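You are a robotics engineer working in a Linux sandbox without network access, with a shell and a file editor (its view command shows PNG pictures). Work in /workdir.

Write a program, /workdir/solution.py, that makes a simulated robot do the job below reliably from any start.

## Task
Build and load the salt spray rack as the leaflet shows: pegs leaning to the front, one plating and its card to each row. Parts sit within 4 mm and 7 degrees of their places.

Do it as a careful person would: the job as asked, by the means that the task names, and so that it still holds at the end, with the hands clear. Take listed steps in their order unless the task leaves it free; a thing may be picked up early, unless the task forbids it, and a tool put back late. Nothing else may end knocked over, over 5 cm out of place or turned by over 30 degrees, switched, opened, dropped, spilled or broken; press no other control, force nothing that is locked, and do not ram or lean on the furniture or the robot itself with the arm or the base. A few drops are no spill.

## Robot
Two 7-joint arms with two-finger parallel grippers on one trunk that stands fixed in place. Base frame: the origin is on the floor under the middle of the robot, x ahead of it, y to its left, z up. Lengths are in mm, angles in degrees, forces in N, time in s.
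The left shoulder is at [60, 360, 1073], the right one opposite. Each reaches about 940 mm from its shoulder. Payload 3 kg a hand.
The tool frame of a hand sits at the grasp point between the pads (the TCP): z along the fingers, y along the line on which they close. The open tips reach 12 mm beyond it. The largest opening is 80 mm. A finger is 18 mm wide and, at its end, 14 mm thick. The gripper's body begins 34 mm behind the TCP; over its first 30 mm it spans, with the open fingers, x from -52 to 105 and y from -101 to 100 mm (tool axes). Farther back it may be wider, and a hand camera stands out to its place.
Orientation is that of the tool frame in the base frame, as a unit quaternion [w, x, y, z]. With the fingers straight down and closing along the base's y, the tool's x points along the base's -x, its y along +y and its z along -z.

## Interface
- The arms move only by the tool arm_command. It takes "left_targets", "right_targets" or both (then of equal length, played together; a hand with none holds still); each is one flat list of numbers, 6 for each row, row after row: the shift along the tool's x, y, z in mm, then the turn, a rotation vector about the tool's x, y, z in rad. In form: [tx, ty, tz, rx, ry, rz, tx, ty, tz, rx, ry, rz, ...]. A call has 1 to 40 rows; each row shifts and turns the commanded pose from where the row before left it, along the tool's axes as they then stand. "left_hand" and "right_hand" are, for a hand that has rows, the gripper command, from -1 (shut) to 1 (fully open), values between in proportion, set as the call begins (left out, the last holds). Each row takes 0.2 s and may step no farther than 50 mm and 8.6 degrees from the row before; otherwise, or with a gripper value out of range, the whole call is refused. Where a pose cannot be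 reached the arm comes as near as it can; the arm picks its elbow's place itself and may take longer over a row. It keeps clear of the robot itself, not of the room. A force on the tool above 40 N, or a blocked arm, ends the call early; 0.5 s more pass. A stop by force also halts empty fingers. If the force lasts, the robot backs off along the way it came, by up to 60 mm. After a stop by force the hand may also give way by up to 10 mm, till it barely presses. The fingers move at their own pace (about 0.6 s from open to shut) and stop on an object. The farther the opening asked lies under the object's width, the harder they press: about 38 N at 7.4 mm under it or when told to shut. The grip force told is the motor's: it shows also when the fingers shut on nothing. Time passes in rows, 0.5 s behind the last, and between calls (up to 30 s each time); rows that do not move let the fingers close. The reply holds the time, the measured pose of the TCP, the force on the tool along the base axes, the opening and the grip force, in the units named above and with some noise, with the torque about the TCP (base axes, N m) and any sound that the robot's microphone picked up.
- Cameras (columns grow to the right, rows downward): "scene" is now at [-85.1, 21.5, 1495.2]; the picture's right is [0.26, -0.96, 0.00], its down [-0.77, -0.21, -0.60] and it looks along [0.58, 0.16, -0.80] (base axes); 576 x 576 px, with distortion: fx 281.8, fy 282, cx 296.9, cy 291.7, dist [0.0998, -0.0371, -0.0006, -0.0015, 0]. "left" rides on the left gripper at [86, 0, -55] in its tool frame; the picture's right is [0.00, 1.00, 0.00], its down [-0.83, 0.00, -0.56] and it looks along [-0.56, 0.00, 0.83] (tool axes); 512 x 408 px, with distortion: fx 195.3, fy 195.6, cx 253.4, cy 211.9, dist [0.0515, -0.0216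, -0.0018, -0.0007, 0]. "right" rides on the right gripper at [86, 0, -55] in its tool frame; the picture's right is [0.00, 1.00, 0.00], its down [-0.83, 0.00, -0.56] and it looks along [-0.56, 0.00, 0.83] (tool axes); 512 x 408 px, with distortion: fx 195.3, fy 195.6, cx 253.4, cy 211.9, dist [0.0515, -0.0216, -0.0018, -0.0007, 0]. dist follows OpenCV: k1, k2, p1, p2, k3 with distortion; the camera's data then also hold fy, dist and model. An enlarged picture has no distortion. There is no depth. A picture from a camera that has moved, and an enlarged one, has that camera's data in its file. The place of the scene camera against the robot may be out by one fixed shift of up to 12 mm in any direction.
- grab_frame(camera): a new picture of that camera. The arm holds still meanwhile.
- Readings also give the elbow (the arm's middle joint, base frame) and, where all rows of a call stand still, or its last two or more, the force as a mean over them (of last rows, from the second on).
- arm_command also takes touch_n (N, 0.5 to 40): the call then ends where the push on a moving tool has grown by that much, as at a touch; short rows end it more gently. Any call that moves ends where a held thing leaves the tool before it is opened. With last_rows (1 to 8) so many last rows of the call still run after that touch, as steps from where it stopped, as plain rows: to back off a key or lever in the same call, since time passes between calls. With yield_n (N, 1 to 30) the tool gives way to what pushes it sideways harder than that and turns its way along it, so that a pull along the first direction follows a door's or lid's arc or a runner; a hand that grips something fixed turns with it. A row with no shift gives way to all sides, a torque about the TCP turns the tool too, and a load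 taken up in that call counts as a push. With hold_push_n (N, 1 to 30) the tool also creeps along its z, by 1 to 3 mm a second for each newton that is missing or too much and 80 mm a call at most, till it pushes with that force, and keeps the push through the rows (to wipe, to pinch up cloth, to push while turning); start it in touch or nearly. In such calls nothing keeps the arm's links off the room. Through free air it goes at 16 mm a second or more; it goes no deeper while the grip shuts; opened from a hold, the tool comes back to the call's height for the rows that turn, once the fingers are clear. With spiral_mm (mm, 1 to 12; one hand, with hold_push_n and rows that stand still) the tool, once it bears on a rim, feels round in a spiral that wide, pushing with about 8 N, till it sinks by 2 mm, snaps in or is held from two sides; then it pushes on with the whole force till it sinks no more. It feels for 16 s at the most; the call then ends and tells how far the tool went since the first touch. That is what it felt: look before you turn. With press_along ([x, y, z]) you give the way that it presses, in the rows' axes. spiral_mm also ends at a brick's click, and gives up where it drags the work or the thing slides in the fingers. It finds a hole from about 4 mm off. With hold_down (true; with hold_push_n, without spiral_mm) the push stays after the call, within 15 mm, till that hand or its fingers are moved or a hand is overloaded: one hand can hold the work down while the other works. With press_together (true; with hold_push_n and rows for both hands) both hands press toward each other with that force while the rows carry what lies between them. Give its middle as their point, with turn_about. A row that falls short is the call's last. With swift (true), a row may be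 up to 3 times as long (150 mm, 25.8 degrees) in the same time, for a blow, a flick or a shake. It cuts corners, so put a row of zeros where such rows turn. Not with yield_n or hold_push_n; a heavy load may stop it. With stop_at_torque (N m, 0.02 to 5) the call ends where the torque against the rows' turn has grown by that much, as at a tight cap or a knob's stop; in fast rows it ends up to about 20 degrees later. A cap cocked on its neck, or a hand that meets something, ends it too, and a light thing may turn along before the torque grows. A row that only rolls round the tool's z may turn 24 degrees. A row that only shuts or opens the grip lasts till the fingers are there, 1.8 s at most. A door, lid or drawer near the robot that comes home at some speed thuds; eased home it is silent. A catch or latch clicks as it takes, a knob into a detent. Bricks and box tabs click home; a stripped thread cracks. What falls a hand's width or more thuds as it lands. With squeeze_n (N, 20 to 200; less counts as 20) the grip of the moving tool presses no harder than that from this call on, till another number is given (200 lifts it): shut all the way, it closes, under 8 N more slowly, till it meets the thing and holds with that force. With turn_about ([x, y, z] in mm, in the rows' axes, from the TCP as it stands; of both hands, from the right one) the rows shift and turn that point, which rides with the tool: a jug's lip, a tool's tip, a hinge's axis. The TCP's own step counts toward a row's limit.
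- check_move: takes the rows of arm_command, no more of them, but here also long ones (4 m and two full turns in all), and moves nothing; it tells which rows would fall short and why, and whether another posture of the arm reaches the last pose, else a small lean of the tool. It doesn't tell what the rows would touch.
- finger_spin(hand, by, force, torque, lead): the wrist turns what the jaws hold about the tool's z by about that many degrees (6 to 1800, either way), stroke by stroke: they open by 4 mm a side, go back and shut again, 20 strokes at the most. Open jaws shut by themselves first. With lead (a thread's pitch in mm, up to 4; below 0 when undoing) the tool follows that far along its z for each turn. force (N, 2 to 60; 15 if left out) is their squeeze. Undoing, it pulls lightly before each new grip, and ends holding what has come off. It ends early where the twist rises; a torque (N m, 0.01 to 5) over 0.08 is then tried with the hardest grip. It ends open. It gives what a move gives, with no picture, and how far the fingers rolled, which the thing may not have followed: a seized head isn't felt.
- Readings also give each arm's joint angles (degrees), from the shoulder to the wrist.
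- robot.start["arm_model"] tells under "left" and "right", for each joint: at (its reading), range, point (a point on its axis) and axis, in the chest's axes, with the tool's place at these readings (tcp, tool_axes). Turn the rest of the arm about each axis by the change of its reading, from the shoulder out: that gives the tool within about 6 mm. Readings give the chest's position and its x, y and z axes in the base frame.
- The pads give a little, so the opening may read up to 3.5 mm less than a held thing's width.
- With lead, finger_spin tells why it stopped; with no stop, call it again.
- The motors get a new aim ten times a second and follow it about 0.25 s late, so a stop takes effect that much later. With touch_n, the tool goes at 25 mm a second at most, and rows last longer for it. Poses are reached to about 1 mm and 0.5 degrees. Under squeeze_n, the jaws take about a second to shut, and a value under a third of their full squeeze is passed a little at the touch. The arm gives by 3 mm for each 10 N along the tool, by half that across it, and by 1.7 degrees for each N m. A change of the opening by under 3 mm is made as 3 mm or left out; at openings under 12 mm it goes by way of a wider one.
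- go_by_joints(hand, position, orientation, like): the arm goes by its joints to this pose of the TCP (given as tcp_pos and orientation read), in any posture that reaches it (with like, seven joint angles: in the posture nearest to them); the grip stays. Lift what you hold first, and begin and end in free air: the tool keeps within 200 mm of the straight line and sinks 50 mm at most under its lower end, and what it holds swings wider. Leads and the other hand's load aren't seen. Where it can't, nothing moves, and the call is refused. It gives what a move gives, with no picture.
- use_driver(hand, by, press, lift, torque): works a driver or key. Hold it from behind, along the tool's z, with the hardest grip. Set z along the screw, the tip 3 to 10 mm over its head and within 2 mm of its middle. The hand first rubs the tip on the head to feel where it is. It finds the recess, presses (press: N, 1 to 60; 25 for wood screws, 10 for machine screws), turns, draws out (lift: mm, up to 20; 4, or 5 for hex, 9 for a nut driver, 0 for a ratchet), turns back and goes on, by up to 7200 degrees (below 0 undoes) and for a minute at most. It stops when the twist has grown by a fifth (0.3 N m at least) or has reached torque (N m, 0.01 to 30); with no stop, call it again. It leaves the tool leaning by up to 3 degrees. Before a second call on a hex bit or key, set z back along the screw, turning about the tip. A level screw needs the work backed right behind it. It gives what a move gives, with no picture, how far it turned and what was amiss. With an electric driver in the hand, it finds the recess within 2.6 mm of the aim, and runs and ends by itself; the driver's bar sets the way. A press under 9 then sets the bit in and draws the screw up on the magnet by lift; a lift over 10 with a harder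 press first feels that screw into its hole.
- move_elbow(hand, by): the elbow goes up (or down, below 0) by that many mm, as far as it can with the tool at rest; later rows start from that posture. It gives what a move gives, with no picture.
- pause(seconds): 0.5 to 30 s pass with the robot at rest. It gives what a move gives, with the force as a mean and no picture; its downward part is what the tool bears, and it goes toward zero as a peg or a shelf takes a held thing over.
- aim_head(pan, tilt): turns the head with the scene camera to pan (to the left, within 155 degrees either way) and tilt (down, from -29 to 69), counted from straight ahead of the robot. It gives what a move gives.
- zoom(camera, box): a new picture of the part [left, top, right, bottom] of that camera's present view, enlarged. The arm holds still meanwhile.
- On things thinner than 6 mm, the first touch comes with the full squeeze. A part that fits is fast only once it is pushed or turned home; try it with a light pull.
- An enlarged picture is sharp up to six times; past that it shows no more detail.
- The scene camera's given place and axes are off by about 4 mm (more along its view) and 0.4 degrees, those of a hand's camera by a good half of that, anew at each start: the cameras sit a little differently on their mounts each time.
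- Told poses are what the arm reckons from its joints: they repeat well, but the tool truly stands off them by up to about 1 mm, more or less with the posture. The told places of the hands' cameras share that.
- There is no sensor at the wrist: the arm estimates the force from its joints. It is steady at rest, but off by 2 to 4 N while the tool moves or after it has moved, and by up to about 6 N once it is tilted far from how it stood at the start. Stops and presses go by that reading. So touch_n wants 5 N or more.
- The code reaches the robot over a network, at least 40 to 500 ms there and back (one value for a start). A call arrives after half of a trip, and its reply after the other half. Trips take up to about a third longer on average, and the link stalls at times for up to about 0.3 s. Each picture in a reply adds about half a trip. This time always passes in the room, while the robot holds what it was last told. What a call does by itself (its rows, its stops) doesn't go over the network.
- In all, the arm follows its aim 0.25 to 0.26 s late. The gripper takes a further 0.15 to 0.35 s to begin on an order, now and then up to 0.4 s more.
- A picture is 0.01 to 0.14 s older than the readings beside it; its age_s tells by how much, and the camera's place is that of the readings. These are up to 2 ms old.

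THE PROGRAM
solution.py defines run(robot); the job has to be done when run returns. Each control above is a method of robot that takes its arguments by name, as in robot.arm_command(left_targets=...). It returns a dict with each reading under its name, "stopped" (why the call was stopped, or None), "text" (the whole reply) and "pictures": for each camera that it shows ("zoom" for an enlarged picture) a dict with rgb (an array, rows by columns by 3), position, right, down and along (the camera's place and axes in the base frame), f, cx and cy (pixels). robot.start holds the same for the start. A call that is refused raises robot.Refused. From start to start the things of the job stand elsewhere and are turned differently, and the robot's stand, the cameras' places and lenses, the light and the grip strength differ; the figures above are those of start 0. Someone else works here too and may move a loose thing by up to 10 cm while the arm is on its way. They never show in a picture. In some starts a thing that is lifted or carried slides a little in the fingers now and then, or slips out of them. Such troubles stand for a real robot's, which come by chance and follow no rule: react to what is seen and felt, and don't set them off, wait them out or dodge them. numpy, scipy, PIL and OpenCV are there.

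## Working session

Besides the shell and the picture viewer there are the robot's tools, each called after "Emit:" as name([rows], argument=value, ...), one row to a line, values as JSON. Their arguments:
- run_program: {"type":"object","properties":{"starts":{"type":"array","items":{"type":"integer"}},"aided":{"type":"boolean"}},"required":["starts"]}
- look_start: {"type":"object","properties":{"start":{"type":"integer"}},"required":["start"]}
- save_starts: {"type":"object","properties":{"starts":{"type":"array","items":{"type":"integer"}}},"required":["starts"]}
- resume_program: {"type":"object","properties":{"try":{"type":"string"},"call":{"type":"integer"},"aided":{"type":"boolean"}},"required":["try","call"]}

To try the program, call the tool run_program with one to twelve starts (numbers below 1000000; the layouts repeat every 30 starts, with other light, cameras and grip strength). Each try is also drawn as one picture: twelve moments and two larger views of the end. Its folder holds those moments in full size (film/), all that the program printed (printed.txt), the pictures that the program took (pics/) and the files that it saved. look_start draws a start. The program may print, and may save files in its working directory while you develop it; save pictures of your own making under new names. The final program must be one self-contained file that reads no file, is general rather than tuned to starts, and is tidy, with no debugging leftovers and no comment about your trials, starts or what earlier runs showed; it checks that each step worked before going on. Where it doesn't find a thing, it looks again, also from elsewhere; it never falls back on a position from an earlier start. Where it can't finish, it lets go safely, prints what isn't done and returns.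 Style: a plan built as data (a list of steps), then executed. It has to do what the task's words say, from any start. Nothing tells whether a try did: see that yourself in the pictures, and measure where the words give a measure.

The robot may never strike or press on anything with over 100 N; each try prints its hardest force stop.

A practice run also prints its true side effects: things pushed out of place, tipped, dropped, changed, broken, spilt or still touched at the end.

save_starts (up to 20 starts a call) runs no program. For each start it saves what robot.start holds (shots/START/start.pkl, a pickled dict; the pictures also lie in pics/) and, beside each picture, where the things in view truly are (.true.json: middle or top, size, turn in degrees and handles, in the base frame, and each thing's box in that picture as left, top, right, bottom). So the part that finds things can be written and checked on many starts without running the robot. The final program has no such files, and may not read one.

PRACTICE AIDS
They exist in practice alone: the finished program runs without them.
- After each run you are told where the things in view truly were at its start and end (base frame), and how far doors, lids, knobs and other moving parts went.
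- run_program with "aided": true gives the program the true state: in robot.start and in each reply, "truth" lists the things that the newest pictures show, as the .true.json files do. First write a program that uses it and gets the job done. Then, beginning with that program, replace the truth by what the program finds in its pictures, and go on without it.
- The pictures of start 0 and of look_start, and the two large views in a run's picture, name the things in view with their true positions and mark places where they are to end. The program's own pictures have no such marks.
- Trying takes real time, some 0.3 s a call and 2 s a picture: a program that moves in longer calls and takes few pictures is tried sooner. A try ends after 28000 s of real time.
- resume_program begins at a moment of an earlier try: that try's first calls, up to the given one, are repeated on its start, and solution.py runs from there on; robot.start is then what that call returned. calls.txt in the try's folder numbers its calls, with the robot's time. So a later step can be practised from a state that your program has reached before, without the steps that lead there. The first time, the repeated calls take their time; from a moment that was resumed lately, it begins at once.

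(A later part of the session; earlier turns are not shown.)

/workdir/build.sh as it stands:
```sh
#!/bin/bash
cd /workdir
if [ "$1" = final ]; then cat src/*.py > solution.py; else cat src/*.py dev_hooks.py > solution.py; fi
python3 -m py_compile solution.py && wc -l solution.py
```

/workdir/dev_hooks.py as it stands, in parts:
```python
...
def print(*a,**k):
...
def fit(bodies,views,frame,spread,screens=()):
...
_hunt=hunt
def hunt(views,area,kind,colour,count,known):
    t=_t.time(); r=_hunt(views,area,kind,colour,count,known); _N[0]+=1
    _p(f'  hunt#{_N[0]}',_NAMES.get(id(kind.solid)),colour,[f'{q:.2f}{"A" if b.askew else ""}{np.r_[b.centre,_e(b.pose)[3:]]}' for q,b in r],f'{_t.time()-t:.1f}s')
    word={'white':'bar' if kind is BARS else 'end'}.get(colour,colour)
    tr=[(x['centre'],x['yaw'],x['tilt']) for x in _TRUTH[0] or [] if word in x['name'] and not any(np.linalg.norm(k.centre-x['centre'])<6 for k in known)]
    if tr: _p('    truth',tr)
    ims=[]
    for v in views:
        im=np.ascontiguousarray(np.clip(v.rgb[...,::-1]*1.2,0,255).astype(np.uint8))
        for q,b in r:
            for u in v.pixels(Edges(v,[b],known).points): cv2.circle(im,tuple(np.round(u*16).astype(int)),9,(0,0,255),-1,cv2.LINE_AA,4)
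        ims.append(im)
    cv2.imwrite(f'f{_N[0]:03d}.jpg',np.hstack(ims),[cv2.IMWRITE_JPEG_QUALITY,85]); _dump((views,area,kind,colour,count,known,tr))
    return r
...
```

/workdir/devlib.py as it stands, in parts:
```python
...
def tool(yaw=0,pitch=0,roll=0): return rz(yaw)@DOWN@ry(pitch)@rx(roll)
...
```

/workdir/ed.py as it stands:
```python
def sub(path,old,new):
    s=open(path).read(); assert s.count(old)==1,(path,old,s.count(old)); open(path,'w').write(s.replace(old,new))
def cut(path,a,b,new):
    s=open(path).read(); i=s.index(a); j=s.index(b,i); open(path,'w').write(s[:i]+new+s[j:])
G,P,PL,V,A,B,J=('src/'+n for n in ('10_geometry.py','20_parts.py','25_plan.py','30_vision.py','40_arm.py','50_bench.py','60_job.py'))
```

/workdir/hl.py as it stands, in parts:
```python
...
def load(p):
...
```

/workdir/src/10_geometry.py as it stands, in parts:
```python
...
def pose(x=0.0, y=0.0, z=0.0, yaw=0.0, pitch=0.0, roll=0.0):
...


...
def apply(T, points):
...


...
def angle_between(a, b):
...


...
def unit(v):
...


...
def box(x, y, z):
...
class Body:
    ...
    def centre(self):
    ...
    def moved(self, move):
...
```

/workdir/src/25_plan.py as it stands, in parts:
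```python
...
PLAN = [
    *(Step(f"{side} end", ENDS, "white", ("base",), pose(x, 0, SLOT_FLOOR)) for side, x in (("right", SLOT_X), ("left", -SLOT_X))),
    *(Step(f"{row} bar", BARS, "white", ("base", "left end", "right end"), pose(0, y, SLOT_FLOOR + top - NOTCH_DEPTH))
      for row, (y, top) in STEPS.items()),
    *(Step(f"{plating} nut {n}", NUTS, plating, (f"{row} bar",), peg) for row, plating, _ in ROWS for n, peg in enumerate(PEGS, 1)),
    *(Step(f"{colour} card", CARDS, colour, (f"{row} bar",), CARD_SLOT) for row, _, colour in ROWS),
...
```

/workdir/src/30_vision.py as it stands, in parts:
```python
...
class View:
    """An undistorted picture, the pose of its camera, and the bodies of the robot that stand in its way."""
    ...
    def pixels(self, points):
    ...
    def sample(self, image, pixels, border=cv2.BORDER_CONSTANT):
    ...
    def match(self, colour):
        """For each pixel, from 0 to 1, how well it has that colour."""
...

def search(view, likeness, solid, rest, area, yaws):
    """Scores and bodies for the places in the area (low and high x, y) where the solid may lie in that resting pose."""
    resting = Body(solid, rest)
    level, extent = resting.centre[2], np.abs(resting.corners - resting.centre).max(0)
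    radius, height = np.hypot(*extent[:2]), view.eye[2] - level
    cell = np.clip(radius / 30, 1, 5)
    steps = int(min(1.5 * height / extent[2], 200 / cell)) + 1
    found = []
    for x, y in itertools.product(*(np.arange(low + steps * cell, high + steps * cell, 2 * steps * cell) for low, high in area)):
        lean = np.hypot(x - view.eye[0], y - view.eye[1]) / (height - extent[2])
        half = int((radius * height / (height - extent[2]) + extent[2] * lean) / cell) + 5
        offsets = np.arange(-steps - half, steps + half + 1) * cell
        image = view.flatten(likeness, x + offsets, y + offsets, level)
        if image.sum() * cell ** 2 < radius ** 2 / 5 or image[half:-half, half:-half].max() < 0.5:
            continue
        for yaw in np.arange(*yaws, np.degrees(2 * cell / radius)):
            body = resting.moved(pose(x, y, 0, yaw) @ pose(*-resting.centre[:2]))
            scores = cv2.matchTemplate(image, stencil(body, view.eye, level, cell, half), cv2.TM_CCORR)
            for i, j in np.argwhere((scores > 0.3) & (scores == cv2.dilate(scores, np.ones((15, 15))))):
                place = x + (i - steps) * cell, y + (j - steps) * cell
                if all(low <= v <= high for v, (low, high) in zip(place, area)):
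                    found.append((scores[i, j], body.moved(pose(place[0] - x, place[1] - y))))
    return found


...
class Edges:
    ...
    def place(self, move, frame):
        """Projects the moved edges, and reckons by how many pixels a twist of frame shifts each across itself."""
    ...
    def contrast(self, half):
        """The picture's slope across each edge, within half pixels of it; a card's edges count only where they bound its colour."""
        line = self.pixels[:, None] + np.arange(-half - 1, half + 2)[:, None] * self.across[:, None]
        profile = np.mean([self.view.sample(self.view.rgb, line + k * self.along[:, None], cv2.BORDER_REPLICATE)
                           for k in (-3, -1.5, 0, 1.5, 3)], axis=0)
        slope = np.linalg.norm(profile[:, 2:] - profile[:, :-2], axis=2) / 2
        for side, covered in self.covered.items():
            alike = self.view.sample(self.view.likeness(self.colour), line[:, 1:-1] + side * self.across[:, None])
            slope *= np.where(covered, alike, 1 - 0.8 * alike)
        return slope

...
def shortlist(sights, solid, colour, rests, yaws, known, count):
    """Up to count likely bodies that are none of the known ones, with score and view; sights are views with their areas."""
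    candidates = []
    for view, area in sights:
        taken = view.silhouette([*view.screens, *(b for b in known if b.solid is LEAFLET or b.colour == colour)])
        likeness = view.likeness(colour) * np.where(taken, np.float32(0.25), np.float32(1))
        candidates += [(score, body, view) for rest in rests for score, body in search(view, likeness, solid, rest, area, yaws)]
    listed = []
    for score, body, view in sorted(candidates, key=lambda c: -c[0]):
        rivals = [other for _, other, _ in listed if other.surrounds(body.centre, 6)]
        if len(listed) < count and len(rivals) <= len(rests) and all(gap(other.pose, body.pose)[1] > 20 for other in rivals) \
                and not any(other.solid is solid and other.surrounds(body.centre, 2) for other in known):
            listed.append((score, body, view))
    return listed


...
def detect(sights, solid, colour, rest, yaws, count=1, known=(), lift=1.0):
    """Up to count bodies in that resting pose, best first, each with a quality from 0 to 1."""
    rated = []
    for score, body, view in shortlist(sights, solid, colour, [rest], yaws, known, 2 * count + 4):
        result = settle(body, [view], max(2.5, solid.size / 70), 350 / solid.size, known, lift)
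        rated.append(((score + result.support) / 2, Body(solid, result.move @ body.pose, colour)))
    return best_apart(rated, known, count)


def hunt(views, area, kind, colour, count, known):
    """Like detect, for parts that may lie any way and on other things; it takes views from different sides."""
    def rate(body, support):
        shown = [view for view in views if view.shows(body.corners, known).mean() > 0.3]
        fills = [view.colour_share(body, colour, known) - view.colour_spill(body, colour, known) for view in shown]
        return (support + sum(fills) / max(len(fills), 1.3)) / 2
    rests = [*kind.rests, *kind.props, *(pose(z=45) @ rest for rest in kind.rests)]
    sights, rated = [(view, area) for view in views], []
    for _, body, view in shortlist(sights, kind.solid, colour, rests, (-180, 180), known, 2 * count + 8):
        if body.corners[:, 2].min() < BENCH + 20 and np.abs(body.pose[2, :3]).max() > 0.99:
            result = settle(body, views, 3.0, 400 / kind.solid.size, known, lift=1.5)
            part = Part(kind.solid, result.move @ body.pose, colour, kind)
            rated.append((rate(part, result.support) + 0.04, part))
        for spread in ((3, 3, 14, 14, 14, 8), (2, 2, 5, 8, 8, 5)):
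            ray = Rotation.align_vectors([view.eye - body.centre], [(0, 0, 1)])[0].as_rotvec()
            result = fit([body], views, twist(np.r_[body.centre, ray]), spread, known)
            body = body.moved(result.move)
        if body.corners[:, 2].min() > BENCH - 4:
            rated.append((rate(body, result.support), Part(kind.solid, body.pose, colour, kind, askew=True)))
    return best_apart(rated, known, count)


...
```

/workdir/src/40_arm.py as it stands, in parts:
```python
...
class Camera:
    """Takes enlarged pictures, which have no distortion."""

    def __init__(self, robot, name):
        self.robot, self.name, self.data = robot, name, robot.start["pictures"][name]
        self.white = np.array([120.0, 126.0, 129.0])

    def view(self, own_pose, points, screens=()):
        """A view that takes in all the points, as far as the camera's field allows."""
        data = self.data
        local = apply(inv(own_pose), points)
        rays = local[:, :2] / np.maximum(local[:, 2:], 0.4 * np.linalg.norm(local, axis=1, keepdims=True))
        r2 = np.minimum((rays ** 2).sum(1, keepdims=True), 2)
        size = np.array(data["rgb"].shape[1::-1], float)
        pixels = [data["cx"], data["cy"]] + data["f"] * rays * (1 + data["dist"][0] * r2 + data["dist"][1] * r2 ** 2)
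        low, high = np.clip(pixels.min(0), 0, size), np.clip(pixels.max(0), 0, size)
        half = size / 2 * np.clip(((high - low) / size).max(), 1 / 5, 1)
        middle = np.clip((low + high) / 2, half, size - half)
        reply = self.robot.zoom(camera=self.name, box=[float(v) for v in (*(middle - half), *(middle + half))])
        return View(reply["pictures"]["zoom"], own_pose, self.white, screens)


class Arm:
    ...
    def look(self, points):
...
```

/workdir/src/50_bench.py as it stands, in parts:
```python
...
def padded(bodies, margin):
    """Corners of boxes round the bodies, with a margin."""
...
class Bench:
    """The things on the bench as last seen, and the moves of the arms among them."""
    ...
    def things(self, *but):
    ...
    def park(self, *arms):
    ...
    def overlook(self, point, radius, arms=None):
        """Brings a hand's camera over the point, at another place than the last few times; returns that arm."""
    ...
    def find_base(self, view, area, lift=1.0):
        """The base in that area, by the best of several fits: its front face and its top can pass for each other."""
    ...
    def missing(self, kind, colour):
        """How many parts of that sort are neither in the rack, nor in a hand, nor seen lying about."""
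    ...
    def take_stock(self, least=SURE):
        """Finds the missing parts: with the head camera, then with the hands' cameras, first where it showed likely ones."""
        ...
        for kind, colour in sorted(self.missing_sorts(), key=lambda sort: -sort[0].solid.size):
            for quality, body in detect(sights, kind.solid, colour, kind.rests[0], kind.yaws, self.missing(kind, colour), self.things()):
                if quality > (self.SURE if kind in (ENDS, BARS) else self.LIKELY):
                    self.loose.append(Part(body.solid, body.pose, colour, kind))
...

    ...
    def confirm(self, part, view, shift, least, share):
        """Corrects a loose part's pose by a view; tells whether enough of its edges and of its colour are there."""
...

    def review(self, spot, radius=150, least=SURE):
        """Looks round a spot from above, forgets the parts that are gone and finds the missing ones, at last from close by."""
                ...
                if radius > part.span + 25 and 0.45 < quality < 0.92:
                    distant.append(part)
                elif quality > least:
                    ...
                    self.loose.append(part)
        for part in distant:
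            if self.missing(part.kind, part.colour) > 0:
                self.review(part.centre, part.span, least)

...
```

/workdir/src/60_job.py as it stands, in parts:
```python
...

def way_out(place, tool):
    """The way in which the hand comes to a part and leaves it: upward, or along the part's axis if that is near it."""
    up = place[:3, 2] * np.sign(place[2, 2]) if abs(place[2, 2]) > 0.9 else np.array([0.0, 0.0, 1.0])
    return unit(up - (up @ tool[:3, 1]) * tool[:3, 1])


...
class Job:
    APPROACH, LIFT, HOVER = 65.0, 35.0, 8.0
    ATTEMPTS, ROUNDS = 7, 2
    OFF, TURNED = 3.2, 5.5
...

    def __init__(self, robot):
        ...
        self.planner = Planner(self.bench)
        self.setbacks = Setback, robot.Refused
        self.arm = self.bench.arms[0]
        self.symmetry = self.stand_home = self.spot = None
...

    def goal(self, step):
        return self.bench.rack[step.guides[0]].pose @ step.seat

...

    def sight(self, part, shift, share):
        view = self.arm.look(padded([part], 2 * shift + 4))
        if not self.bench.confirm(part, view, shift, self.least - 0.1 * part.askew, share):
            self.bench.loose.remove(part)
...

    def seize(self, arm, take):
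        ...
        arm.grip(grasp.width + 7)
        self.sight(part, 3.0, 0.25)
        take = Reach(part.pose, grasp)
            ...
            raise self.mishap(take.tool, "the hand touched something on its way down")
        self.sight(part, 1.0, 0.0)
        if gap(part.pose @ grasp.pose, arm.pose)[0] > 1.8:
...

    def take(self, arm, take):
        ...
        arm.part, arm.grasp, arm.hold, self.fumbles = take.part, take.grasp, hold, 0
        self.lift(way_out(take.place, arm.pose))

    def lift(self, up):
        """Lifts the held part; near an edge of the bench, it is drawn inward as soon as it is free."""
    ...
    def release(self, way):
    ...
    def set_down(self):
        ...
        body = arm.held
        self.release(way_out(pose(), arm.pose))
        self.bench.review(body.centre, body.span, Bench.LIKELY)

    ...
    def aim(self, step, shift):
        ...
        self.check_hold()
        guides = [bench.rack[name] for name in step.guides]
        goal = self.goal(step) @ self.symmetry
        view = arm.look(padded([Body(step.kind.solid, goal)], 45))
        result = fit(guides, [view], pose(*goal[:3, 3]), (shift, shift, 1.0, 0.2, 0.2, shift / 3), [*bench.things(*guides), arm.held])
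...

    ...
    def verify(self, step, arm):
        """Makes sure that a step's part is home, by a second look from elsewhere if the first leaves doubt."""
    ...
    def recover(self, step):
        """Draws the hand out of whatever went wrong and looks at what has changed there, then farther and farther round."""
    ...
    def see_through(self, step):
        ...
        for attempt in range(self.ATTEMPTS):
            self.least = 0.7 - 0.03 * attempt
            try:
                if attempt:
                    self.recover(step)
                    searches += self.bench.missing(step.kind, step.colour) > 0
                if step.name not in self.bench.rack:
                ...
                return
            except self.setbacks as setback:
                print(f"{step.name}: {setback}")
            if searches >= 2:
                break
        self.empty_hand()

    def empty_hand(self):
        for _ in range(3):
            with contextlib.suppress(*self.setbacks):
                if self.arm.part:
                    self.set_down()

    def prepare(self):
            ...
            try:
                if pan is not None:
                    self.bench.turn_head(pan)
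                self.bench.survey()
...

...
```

```bash
cd /workdir && cp -r src src_v5 && python3 - <<'EOF'
exec(open('ed.py').read())
sub(A,'''        self.white = np.array([120.0, 126.0, 129.0])
''','''        self.white = self.data["rgb"].mean((0, 1))
''')
sub(A,'''    """Takes enlarged pictures, which have no distortion."""''','''    """Takes enlarged pictures, which have no distortion; until the base is found, the first picture's mean counts as its grey."""''')
sub(V,'''            slope *= np.where(covered, alike, 1 - 0.8 * alike)''','''            slope *= np.where(covered, 0.35 + 0.65 * alike, 1 - 0.8 * alike)''')
sub(V,'''a card's edges count only where they bound its colour."""''','''a card's edges count most where they bound its colour."""''')
sub(V,'''        candidates += [(score, body, view) for rest in rests for score, body in search(view, likeness, solid, rest, area, yaws)]''',
'''        candidates += [(score, body, view) for rest in rests for score, body in search(view, likeness, Body(solid, rest, colour), area, yaws)]''')
sub(V,'''def search(view, likeness, solid, rest, area, yaws):
    """Scores and bodies for the places in the area (low and high x, y) where the solid may lie in that resting pose."""
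    resting = Body(solid, rest)
''','''def search(view, likeness, resting, area, yaws):
    """Scores and bodies for the places in the area (low and high x, y) where a resting body may lie."""
''')
sub(V,'''        rated.append(((score + result.support) / 2, Body(solid, result.move @ body.pose, colour)))''','''        rated.append(((score + result.support) / 2, body.moved(result.move)))''')
sub(V,'''def hunt(views, area, kind, colour, count, known):''','''def hunt(views, area, kind, colour, count, known, suspects):''')
sub(V,'''    sights, rated = [(view, area) for view in views], []
    for _, body, view in shortlist(sights, kind.solid, colour, rests, (-180, 180), known, 2 * count + 8):
''','''    listed, rated = shortlist([(view, area) for view in views], kind.solid, colour, rests, (-180, 180), known, 2 * count + 8), []
    for _, body, view in listed + [(1.0, body, views[0]) for body in suspects if body.kind is kind and body.colour == colour]:
''')
sub(B,'''    def review(self, spot, radius=150, least=SURE):''','''    def review(self, spot, radius=150, least=SURE, suspects=()):''')
sub(B,'''self.missing(kind, colour), self.things()):
                if radius''','''self.missing(kind, colour), self.things(), suspects):
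                if radius''')
sub(B,'''self.review(part.centre, part.span, least)''','''self.review(part.centre, part.span, least, [part])''')
sub(J,'''def way_out(place, tool):
    """The way in which the hand comes to a part and leaves it: upward, or along the part's axis if that is near it."""
    up = place[:3, 2] * np.sign(place[2, 2]) if abs(place[2, 2]) > 0.9 else np.array([0.0, 0.0, 1.0])
    return unit(up - (up @ tool[:3, 1]) * tool[:3, 1])
''','''def stands(place):
    return abs(place[2, 2]) > 0.9


def way_out(place, tool):
    """The way in which the hand comes to a part and leaves it: along the part's axis if it stands, else along the fingers."""
    up = place[:3, 2] * np.sign(place[2, 2]) if stands(place) else -tool[:3, 2]
    return unit(up - (up @ tool[:3, 1]) * tool[:3, 1])
''')
sub(J,'''        self.lift(way_out(take.place, arm.pose))''','''        self.lift(way_out(take.place, arm.pose) if stands(take.place) else Z)''')
sub(J,'''        self.release(way_out(pose(), arm.pose))''','''        self.release(way_out(body.pose, arm.pose))''')
sub(J,'''    def sight(self, part, shift, share):
        view = self.arm.look(padded([part], 2 * shift + 4))
        if not self.bench.confirm(part, view, shift, self.least - 0.1 * part.askew, share):''','''    def sight(self, part, shift, least, share):
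        view = self.arm.look(padded([part], 2 * shift + 4))
        if not self.bench.confirm(part, view, shift, least - 0.1 * part.askew, share):''')
sub(J,'self.sight(part, 3.0, 0.25)','self.sight(part, 3.0, self.least, 0.25)')
sub(J,'self.sight(part, 1.0, 0.0)','self.sight(part, 1.0, self.least - 0.15, 0.0)')
sub(J,'''        guides = [bench.rack[name] for name in step.guides]
        view = arm.look(padded([part], 40))
        rack = fit(guides, [view], pose(*part.centre), (1, 1, 1, 0.2, 0.2, 0.3), [part, *bench.things(*guides)])''','''        fellows = [other.name for other in PLAN if other.guides == step.guides and other.name in bench.rack]
        guides = [bench.rack[name] for name in (*step.guides, *fellows)]
        view = arm.look(padded([part], 40))
        rack = fit(guides, [view], pose(*part.centre), (1.5, 2, 1, 0.2, 0.2, 0.3), [part, *bench.things(*guides)])''')
sub(J,'''            with contextlib.suppress(*self.setbacks):
                self.arm = self.bench.overlook(self.bench.rack[guides[0]].centre, 70)
                for step in row:
                    self.verify(step, self.arm)''','''            for n, step in enumerate(row):
                with self.reporting(step.name):
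                    if n == 0:
                        self.arm = self.bench.overlook(self.bench.rack[guides[0]].centre, 70)
                    self.verify(step, self.arm)''')
sub(J,'''            try:
                if attempt:
                    self.recover(step)''','''            with self.reporting(step.name):
                if attempt:
                    self.recover(step)''')
sub(J,'''                return
            except self.setbacks as setback:
                print(f"{step.name}: {setback}")
''','''                return
''')
sub(J,'''            try:
                if pan is not None:''','''            with self.reporting("looking over the bench"):
                if pan is not None:''')
sub(J,'''            except self.setbacks as setback:
                print(f"looking over the bench: {setback}")
''','')
sub(J,'''            with contextlib.suppress(*self.setbacks):
                if self.arm.part:''','''            with self.reporting("setting down"):
                if self.arm.part:''')
sub(J,'''            with contextlib.suppress(*self.setbacks):
                self.bench.park(arm)''','''            with self.reporting("clearing the hands"):
                self.bench.park(arm)''')
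sub(J,'''        self.setbacks = Setback, robot.Refused
''','')
sub(J,'''    def goal(self, step):''','''    @contextlib.contextmanager
    def reporting(self, what):
        """Tells of a setback or a refusal, and goes on after the block."""
        try:
            yield
        except (Setback, self.bench.robot.Refused) as setback:
            print(f"{what}: {setback}")

    def goal(self, step):''')
s=open('dev_hooks.py').read()
s=s.replace("def hunt(views,area,kind,colour,count,known):\n    t=_t.time(); r=_hunt(views,area,kind,colour,count,known)","def hunt(views,area,kind,colour,count,known,sus):\n    t=_t.time(); r=_hunt(views,area,kind,colour,count,known,sus)")
open('dev_hooks.py','w').write(s)
EOF
grep -n "setbacks" src/*.py; cat t10.py | head -30
```

```text
exec(open('hl.py').read())
import json
run,s=sys.argv[1],int(sys.argv[2]); st=pickle.load(open(f'shots/{s%30}/start.pkl','rb'))
class F: start=st
pics=[]
for f in sorted(glob.glob(f'runs/{run}/pics/*_zoom.json')):
    d=json.load(open(f)); d['file']=f[:-4]+'png'; pics.append(d)
def img(d): d['rgb']=cv2.imread(d['file'])[...,::-1]; return d
white=np.array([120.,126,129])
mounts={}
cal=[d for d in pics[:8] if abs(d['position'][1])>500 and d['position'][2]<1300]
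for d in cal:
    a=Arm(F,'left' if d['position'][1]>0 else 'right'); v=View(img(d),a.mount,white)
    r=fit([Body(PadEdges(),np.eye(4))],[v],a.mount,(2.5,2.5,2.5,.05,.05,.3)); mounts[a.side]=inv(r.move)@a.mount; print(a.side,r.support)
side=sys.argv[3]; g=np.random.default_rng(0); ims=[]
for d in pics:
    if 660<d['f']<790 and int(d['file'].split('/')[-1][:3])>int(sys.argv[4]):
        v=View(img(d),mounts[side],white,[Body(hand_solid(23,False),pose())])
        hold=inv(CARDS.grasps[3].pose); sh=[v.colour_share(Body(CARD,hold),c) for c in('red','green','blue')]
        if max(sh)<.7: continue
        col=('red','green','blue')[np.argmax(sh)]; txt=f"{d['file'][-12:-9]} {col}"
        for k in range(4):
            h=hold if k==0 else pose(g.normal()*1.5,0,g.normal()*2.5,pitch=g.normal()*5)@hold
            slides = (0.15, 0.15, 0.15, 0.2, 0.2, 0.2), (0.2, 0.15, 5, 0.2, 1, 0.2), (4, 0.15, 5, 0.2, 6, 0.2), (4, 1, 5, 4, 8, 8)
            fits=[fit([Body(CARD,h,col)],[v],pose(),sp) for sp in slides]; b=max(fits,key=lambda f:f.support-.08*fits.index(f))
            H=b.move@h; txt+=f' | {fits.index(b)} {b.support:.2f} {H[:3,3].round(1)} p{np.degrees(np.arctan2(H[0,2],-H[2,2])):.0f}'
        print(txt.replace('  ',' '))
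```

```bash
cd /workdir && (timeout 280 python3 t10.py 022_start25 25 right 100 2>&1 | cut -c1-170 | tail -8) & (timeout 280 python3 t10.py 022_start3 3 left 100 2>&1 | cut -c1-170 | tail -8); wait
cat > t9.py <<'EOF'
exec(open('hl.py').read())
import time
prev=[]
for f in sys.argv[1:]:
    views,area,kind,colour,count,known,tr=load(f); t=time.time()
    r=hunt(views,area,kind,colour,count,known,prev); prev=[p for q,p in r]
    print(f,[(round(q,2),p.askew,p.centre,round(angle_between(p.pose[:3,2],(0,0,1)))) for q,p in r],tr,round(time.time()-t,1))
EOF
python3 t9.py runs/025_start5/h27[78].pkl runs/025_start5/h28[0134].pkl
```

```text
408 green | 3 0.60 [17.2 -1.9 31.8] p-14 | 2 0.52 [16.7 0. 32.5] p-16 | 3 0.51 [ 4.  2.4 37.6] p-5 | 3 0.50 [ 4.7 2.2 36.8] p-4
428 blue | 3 0.64 [ 3.1 1.2 38.5] p-5 | 3 0.61 [21.5 -2.2 30.7] p-22 | 2 0.50 [ 3.8 0.1 37.6] p-4 | 2 0.50 [ 4.1 0. 37.3] p-3
470 blue | 3 0.85 [ 0.6 1. 37.1] p-4 | 3 0.93 [ 4.3 0.1 32.8] p2 | 3 0.95 [ 4.5 0.1 32.5] p2 | 3 0.95 [ 4.6 0.2 32.4] p2
473 blue | 3 0.86 [ 6.2 0.2 34. ] p-5 | 2 0.77 [ 5.6 0. 34.8] p-6 | 2 0.80 [ 5.7 0. 34.7] p-6 | 1 0.71 [ 2.2 0.1 35.4] p-2
477 blue | 3 0.91 [ 5.1 0.1 32.9] p-0 | 3 0.91 [ 5.  0.1 33. ] p-0 | 1 0.76 [ 7.5 -0.1 34.3] p-8 | 1 0.80 [ 3.5 0. 34.7] p-2
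489 blue | 3 0.95 [ 4.3 0.2 32.3] p2 | 3 0.95 [ 5.  0.2 31.7] p-4 | 3 0.95 [ 5.3 0.2 31.3] p-3 | 3 0.95 [ 5.1 0.2 31.5] p-3
492 blue | 3 0.91 [ 4.4 0.2 32.2] p2 | 2 0.72 [ 2.6 0. 34.4] p-1 | 3 0.93 [ 4.6 0.2 31.9] p2 | 1 0.78 [ 5.9 0.1 35.4] p-9
496 blue | 3 0.98 [ 4.5 0. 32.3] p2 | 3 1.00 [ 4.1 -0.1 32.7] p1 | 1 0.73 [ 3.3 0. 34. ] p-2 | 3 0.90 [ 6.3 0.1 34.6] p-8
right 0.96875
left 0.93125
583 green | 3 0.92 [-2.6 1.1 41.4] p2 | 3 0.92 [-2.6 1.1 41.4] p2 | 3 0.92 [-2.6 1.1 41.4] p2 | 3 0.92 [-2.5 1.1 41.2] p2
586 green | 3 0.89 [ 7.6 2.6 38.9] p-9 | 3 0.94 [-0.1 1.3 43. ] p-6 | 3 0.98 [-2.6 1.1 41.3] p2 | 3 0.96 [-2.5 1.1 41.2] p2
650 red | 1 0.94 [ 0.9 0.1 40. ] p-1 | 1 0.94 [ 1.2 0.1 39.7] p-1 | 1 0.96 [ 2.1 0. 38.8] p-0 | 2 0.94 [ 1.2 0.1 39.7] p-1
653 red | 1 0.87 [ 0.8 0. 42.7] p-1 | 1 0.88 [ 0.1 -0. 43.5] p-2 | 1 0.87 [-0.1 -0. 43.7] p-2 | 1 0.87 [ 1.2 0. 42.2] p-1
669 blue | 1 0.89 [-1. -0.1 41.5] p1 | 2 0.89 [-0.8 -0.1 41.2] p2 | 2 0.89 [-0.7 -0.1 41.1] p2 | 1 0.89 [ 0. -0.1 40.4] p2
672 blue | 1 0.89 [-1. -0.1 41.5] p1 | 2 0.89 [-0.7 -0.1 41.1] p2 | 2 0.88 [-0.6 -0.1 40.9] p2 | 0 0.79 [ 0.5 -0.1 39.9] p-3
runs/025_start5/h277.pkl [(np.float64(0.88), False, array([377.41,  31.03, 759.16]), 90)] [([378.0, 31.0, 758.0], 94.0, 90)] 8.2
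runs/025_start5/h278.pkl [(np.float64(0.7), False, array([377.79,  30.84, 760.15]), 90)] [([378.0, 31.0, 758.0], 94.0, 90)] 6.0
runs/025_start5/h280.pkl [(np.float64(0.85), False, array([378.33,  30.34, 760.53]), 90)] [([378.0, 31.0, 758.0], 94.0, 90)] 9.3
runs/025_start5/h281.pkl [(np.float64(0.6), False, array([377.91,  30.76, 760.59]), 90)] [([378.0, 31.0, 758.0], 94.0, 90)] 6.2
runs/025_start5/h283.pkl [(np.float64(0.91), False, array([378.34,  31.27, 759.5 ]), 90)] [([378.0, 31.0, 758.0], 94.0, 90)] 13.0
runs/025_start5/h284.pkl [(np.float64(0.58), False, array([377.76,  30.82, 759.91]), 90)] [([378.0, 31.0, 758.0], 94.0, 90)] 6.3
```

```bash
cd /workdir && python3 - <<'EOF'
exec(open('ed.py').read())
sub(B,'''                    distant.append(part)''','''                    distant.append((part, self.LIKELY if quality > least else least))''')
sub(B,'''        for part in distant:
            if self.missing(part.kind, part.colour) > 0:
                self.review(part.centre, part.span, least, [part])''','''        for part, enough in distant:
            if self.missing(part.kind, part.colour) > 0:
                self.review(part.centre, part.span, enough, [part])''')
sub(J,"ATTEMPTS, ROUNDS = 7, 2","ATTEMPTS, ROUNDS = 9, 2")
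sub(J,"self.least = 0.7 - 0.03 * attempt","self.least = 0.7 - 0.025 * attempt")
EOF
cat off_base.py | head -30; ls shots | wc -l; ls shots/900 shots/900/pics
```

```text
# offline check of recovery planning: off4.py kind starts...
import sys,time,pickle
__name__='x'
exec(open('w6.py').read())
exec(''.join(open(f).read() for f in sorted(glob.glob('src/[456]*.py'))))
class Fake:
    Refused=KeyError
    def __init__(s,n): s.start=pickle.load(open(f'shots/{n}/start.pkl','rb'))
Arm.can_reach=lambda s,st:True
Bench.call_on=lambda s,a:None
_c=cheapest; last=[0]
def cheapest(o,e,c):
    r=_c(o,e,c)
    if c==10 and r: last[0]=r[0][0]
    return r
def make(s):
    base,leaf,wall,red,blue,stand=world(s); j=Job(Fake(s)); b=j.bench
    b.fixtures=dict(leaflet=leaf,wall=wall,stand=stand); b.rack['base']=Body(BASE,base); b.area=W[s]['area']
    b.bare=np.ones([len(a) for a in b.grid()],bool); b.bare[[0,-1]]=False; b.bare[:,[0,-1]]=False; b.bare[:,b.grid()[1]>base[1,3]+430]=False
    nuts=[T for n,T in W[s]['things'] if 'nut' in n]
    c=np.mean([T[:3,3] for T in nuts],0); yaw=heading(nuts[0])+90; T=pose(*c[:2],750,yaw)@pose(18.75,0); b.fixtures['tray']=Body(TRAY,T,'white')
    for n,P in W[s]['things']:
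        if 'end' in n: b.loose.append(Part(END,P,'white',ENDS))
        if 'bar' in n: b.loose.append(Part(BAR,P,'white',BARS))
        if 'nut' in n: b.loose.append(Part(NUT,P,n.split()[0],NUTS))
    for x,y in ((75,50),(75,-50),(-25,0),(-75,0)): b.loose.append(Part(NUT,T@pose(x,y,3,30),'black',NUTS))
    for col,x in (('red',-50),('green',0),('blue',50)): b.loose.append(Part(CARD,stand.pose@pose(x,0,5),col,CARDS))
    return j,b
90
shots/900:
pics
start.pkl

shots/900/pics:
000_left.json
000_left.png
000_left.true.json
000_right.json
000_right.png
000_right.true.json
000_scene.json
000_scene.png
000_scene.true.json
```

```bash
cd /workdir && cat > t13.py <<'EOF'
exec(open('hl.py').read())
import json
a,b=map(int,sys.argv[1:3]); out=[]
for s in [*range(30),*range(900,960)][a:b]:
    st=pickle.load(open(f'shots/{s}/start.pkl','rb'))
    class F: start=st
    bench=Bench(F); d=dict(st['pictures']['scene'])
    K=np.array([[d['f'],0,d['cx']],[0,d.get('fy',d['f']),d['cy']],[0,0,1]]); k=1.6
    K2=np.array([[d['f']*k,0,288*k],[0,d['f']*k,288*k],[0,0,1]])
    m=cv2.initUndistortRectifyMap(K,np.array(d['dist']),None,K2,(int(576*k),)*2,cv2.CV_32FC1)
    d.update(rgb=cv2.remap(d['rgb'],*m,cv2.INTER_LINEAR),f=d['f']*k,cx=288*k,cy=288*k)
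    v=View(d,bench.scene_pose,bench.scene.white)
    t=json.load(open(f'shots/{s}/pics/000_scene.true.json'))['things'][0]
    B=pose(*t['centre'][:2],772,t['yaw']); px=v.pixels(apply(B,box(np.arange(-80,81,8),np.arange(-50,71,8),(0,))))
    share=np.median(v.sample(v.match('grey'),px[None]))
    try: e=np.linalg.norm(bench.find_base(v,bench.REACH,6).centre[:2]-t['centre'][:2])
    except Setback: e=-1
    out.append(f'{s}:{share:.2f}/{e:.0f}')
print(' '.join(out))
EOF
(timeout 560 python3 t13.py 0 45 & timeout 560 python3 t13.py 45 90; wait)
```

```text
0:1.00/7 1:1.00/7 2:1.00/5 3:1.00/5 4:1.00/11 5:1.00/5 6:1.00/15 7:1.00/15 8:1.00/9 9:1.00/18 10:1.00/4 11:1.00/11 12:1.00/14 13:1.00/2 14:1.00/33 15:1.00/7 16:1.00/3 17:1.00/12 18:1.00/17 19:1.00/4 20:1.00/5 21:1.00/9 22:1.00/15 23:1.00/11 24:1.00/10 25:1.00/10 26:1.00/7 27:1.00/8 28:1.00/3 29:1.00/13 900:1.00/10 901:1.00/36 902:1.00/8 903:1.00/4 904:1.00/4 905:1.00/7 906:1.00/13 907:1.00/10 908:1.00/15 909:1.00/-1 910:1.00/16 911:1.00/7 912:1.00/12 913:1.00/20 914:1.00/7
915:1.00/7 916:1.00/15 917:1.00/23 918:1.00/19 919:1.00/5 920:1.00/17 921:1.00/13 922:1.00/16 923:1.00/2 924:1.00/5 925:1.00/4 926:1.00/6 927:1.00/12 928:1.00/5 929:1.00/9 930:1.00/12 931:1.00/14 932:1.00/13 933:1.00/9 934:1.00/16 935:1.00/17 936:1.00/10 937:1.00/17 938:1.00/3 939:1.00/9 940:1.00/4 941:1.00/5 942:1.00/16 943:1.00/10 944:1.00/3 945:1.00/14 946:1.00/12 947:1.00/18 948:1.00/3 949:1.00/17 950:1.00/11 951:1.00/10 952:1.00/7 953:1.00/8 954:1.00/17 955:1.00/4 956:1.00/3 957:1.00/7 958:1.00/10 959:1.00/2
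```

```bash
cd /workdir && ./build.sh
```

```text
1780 solution.py
```

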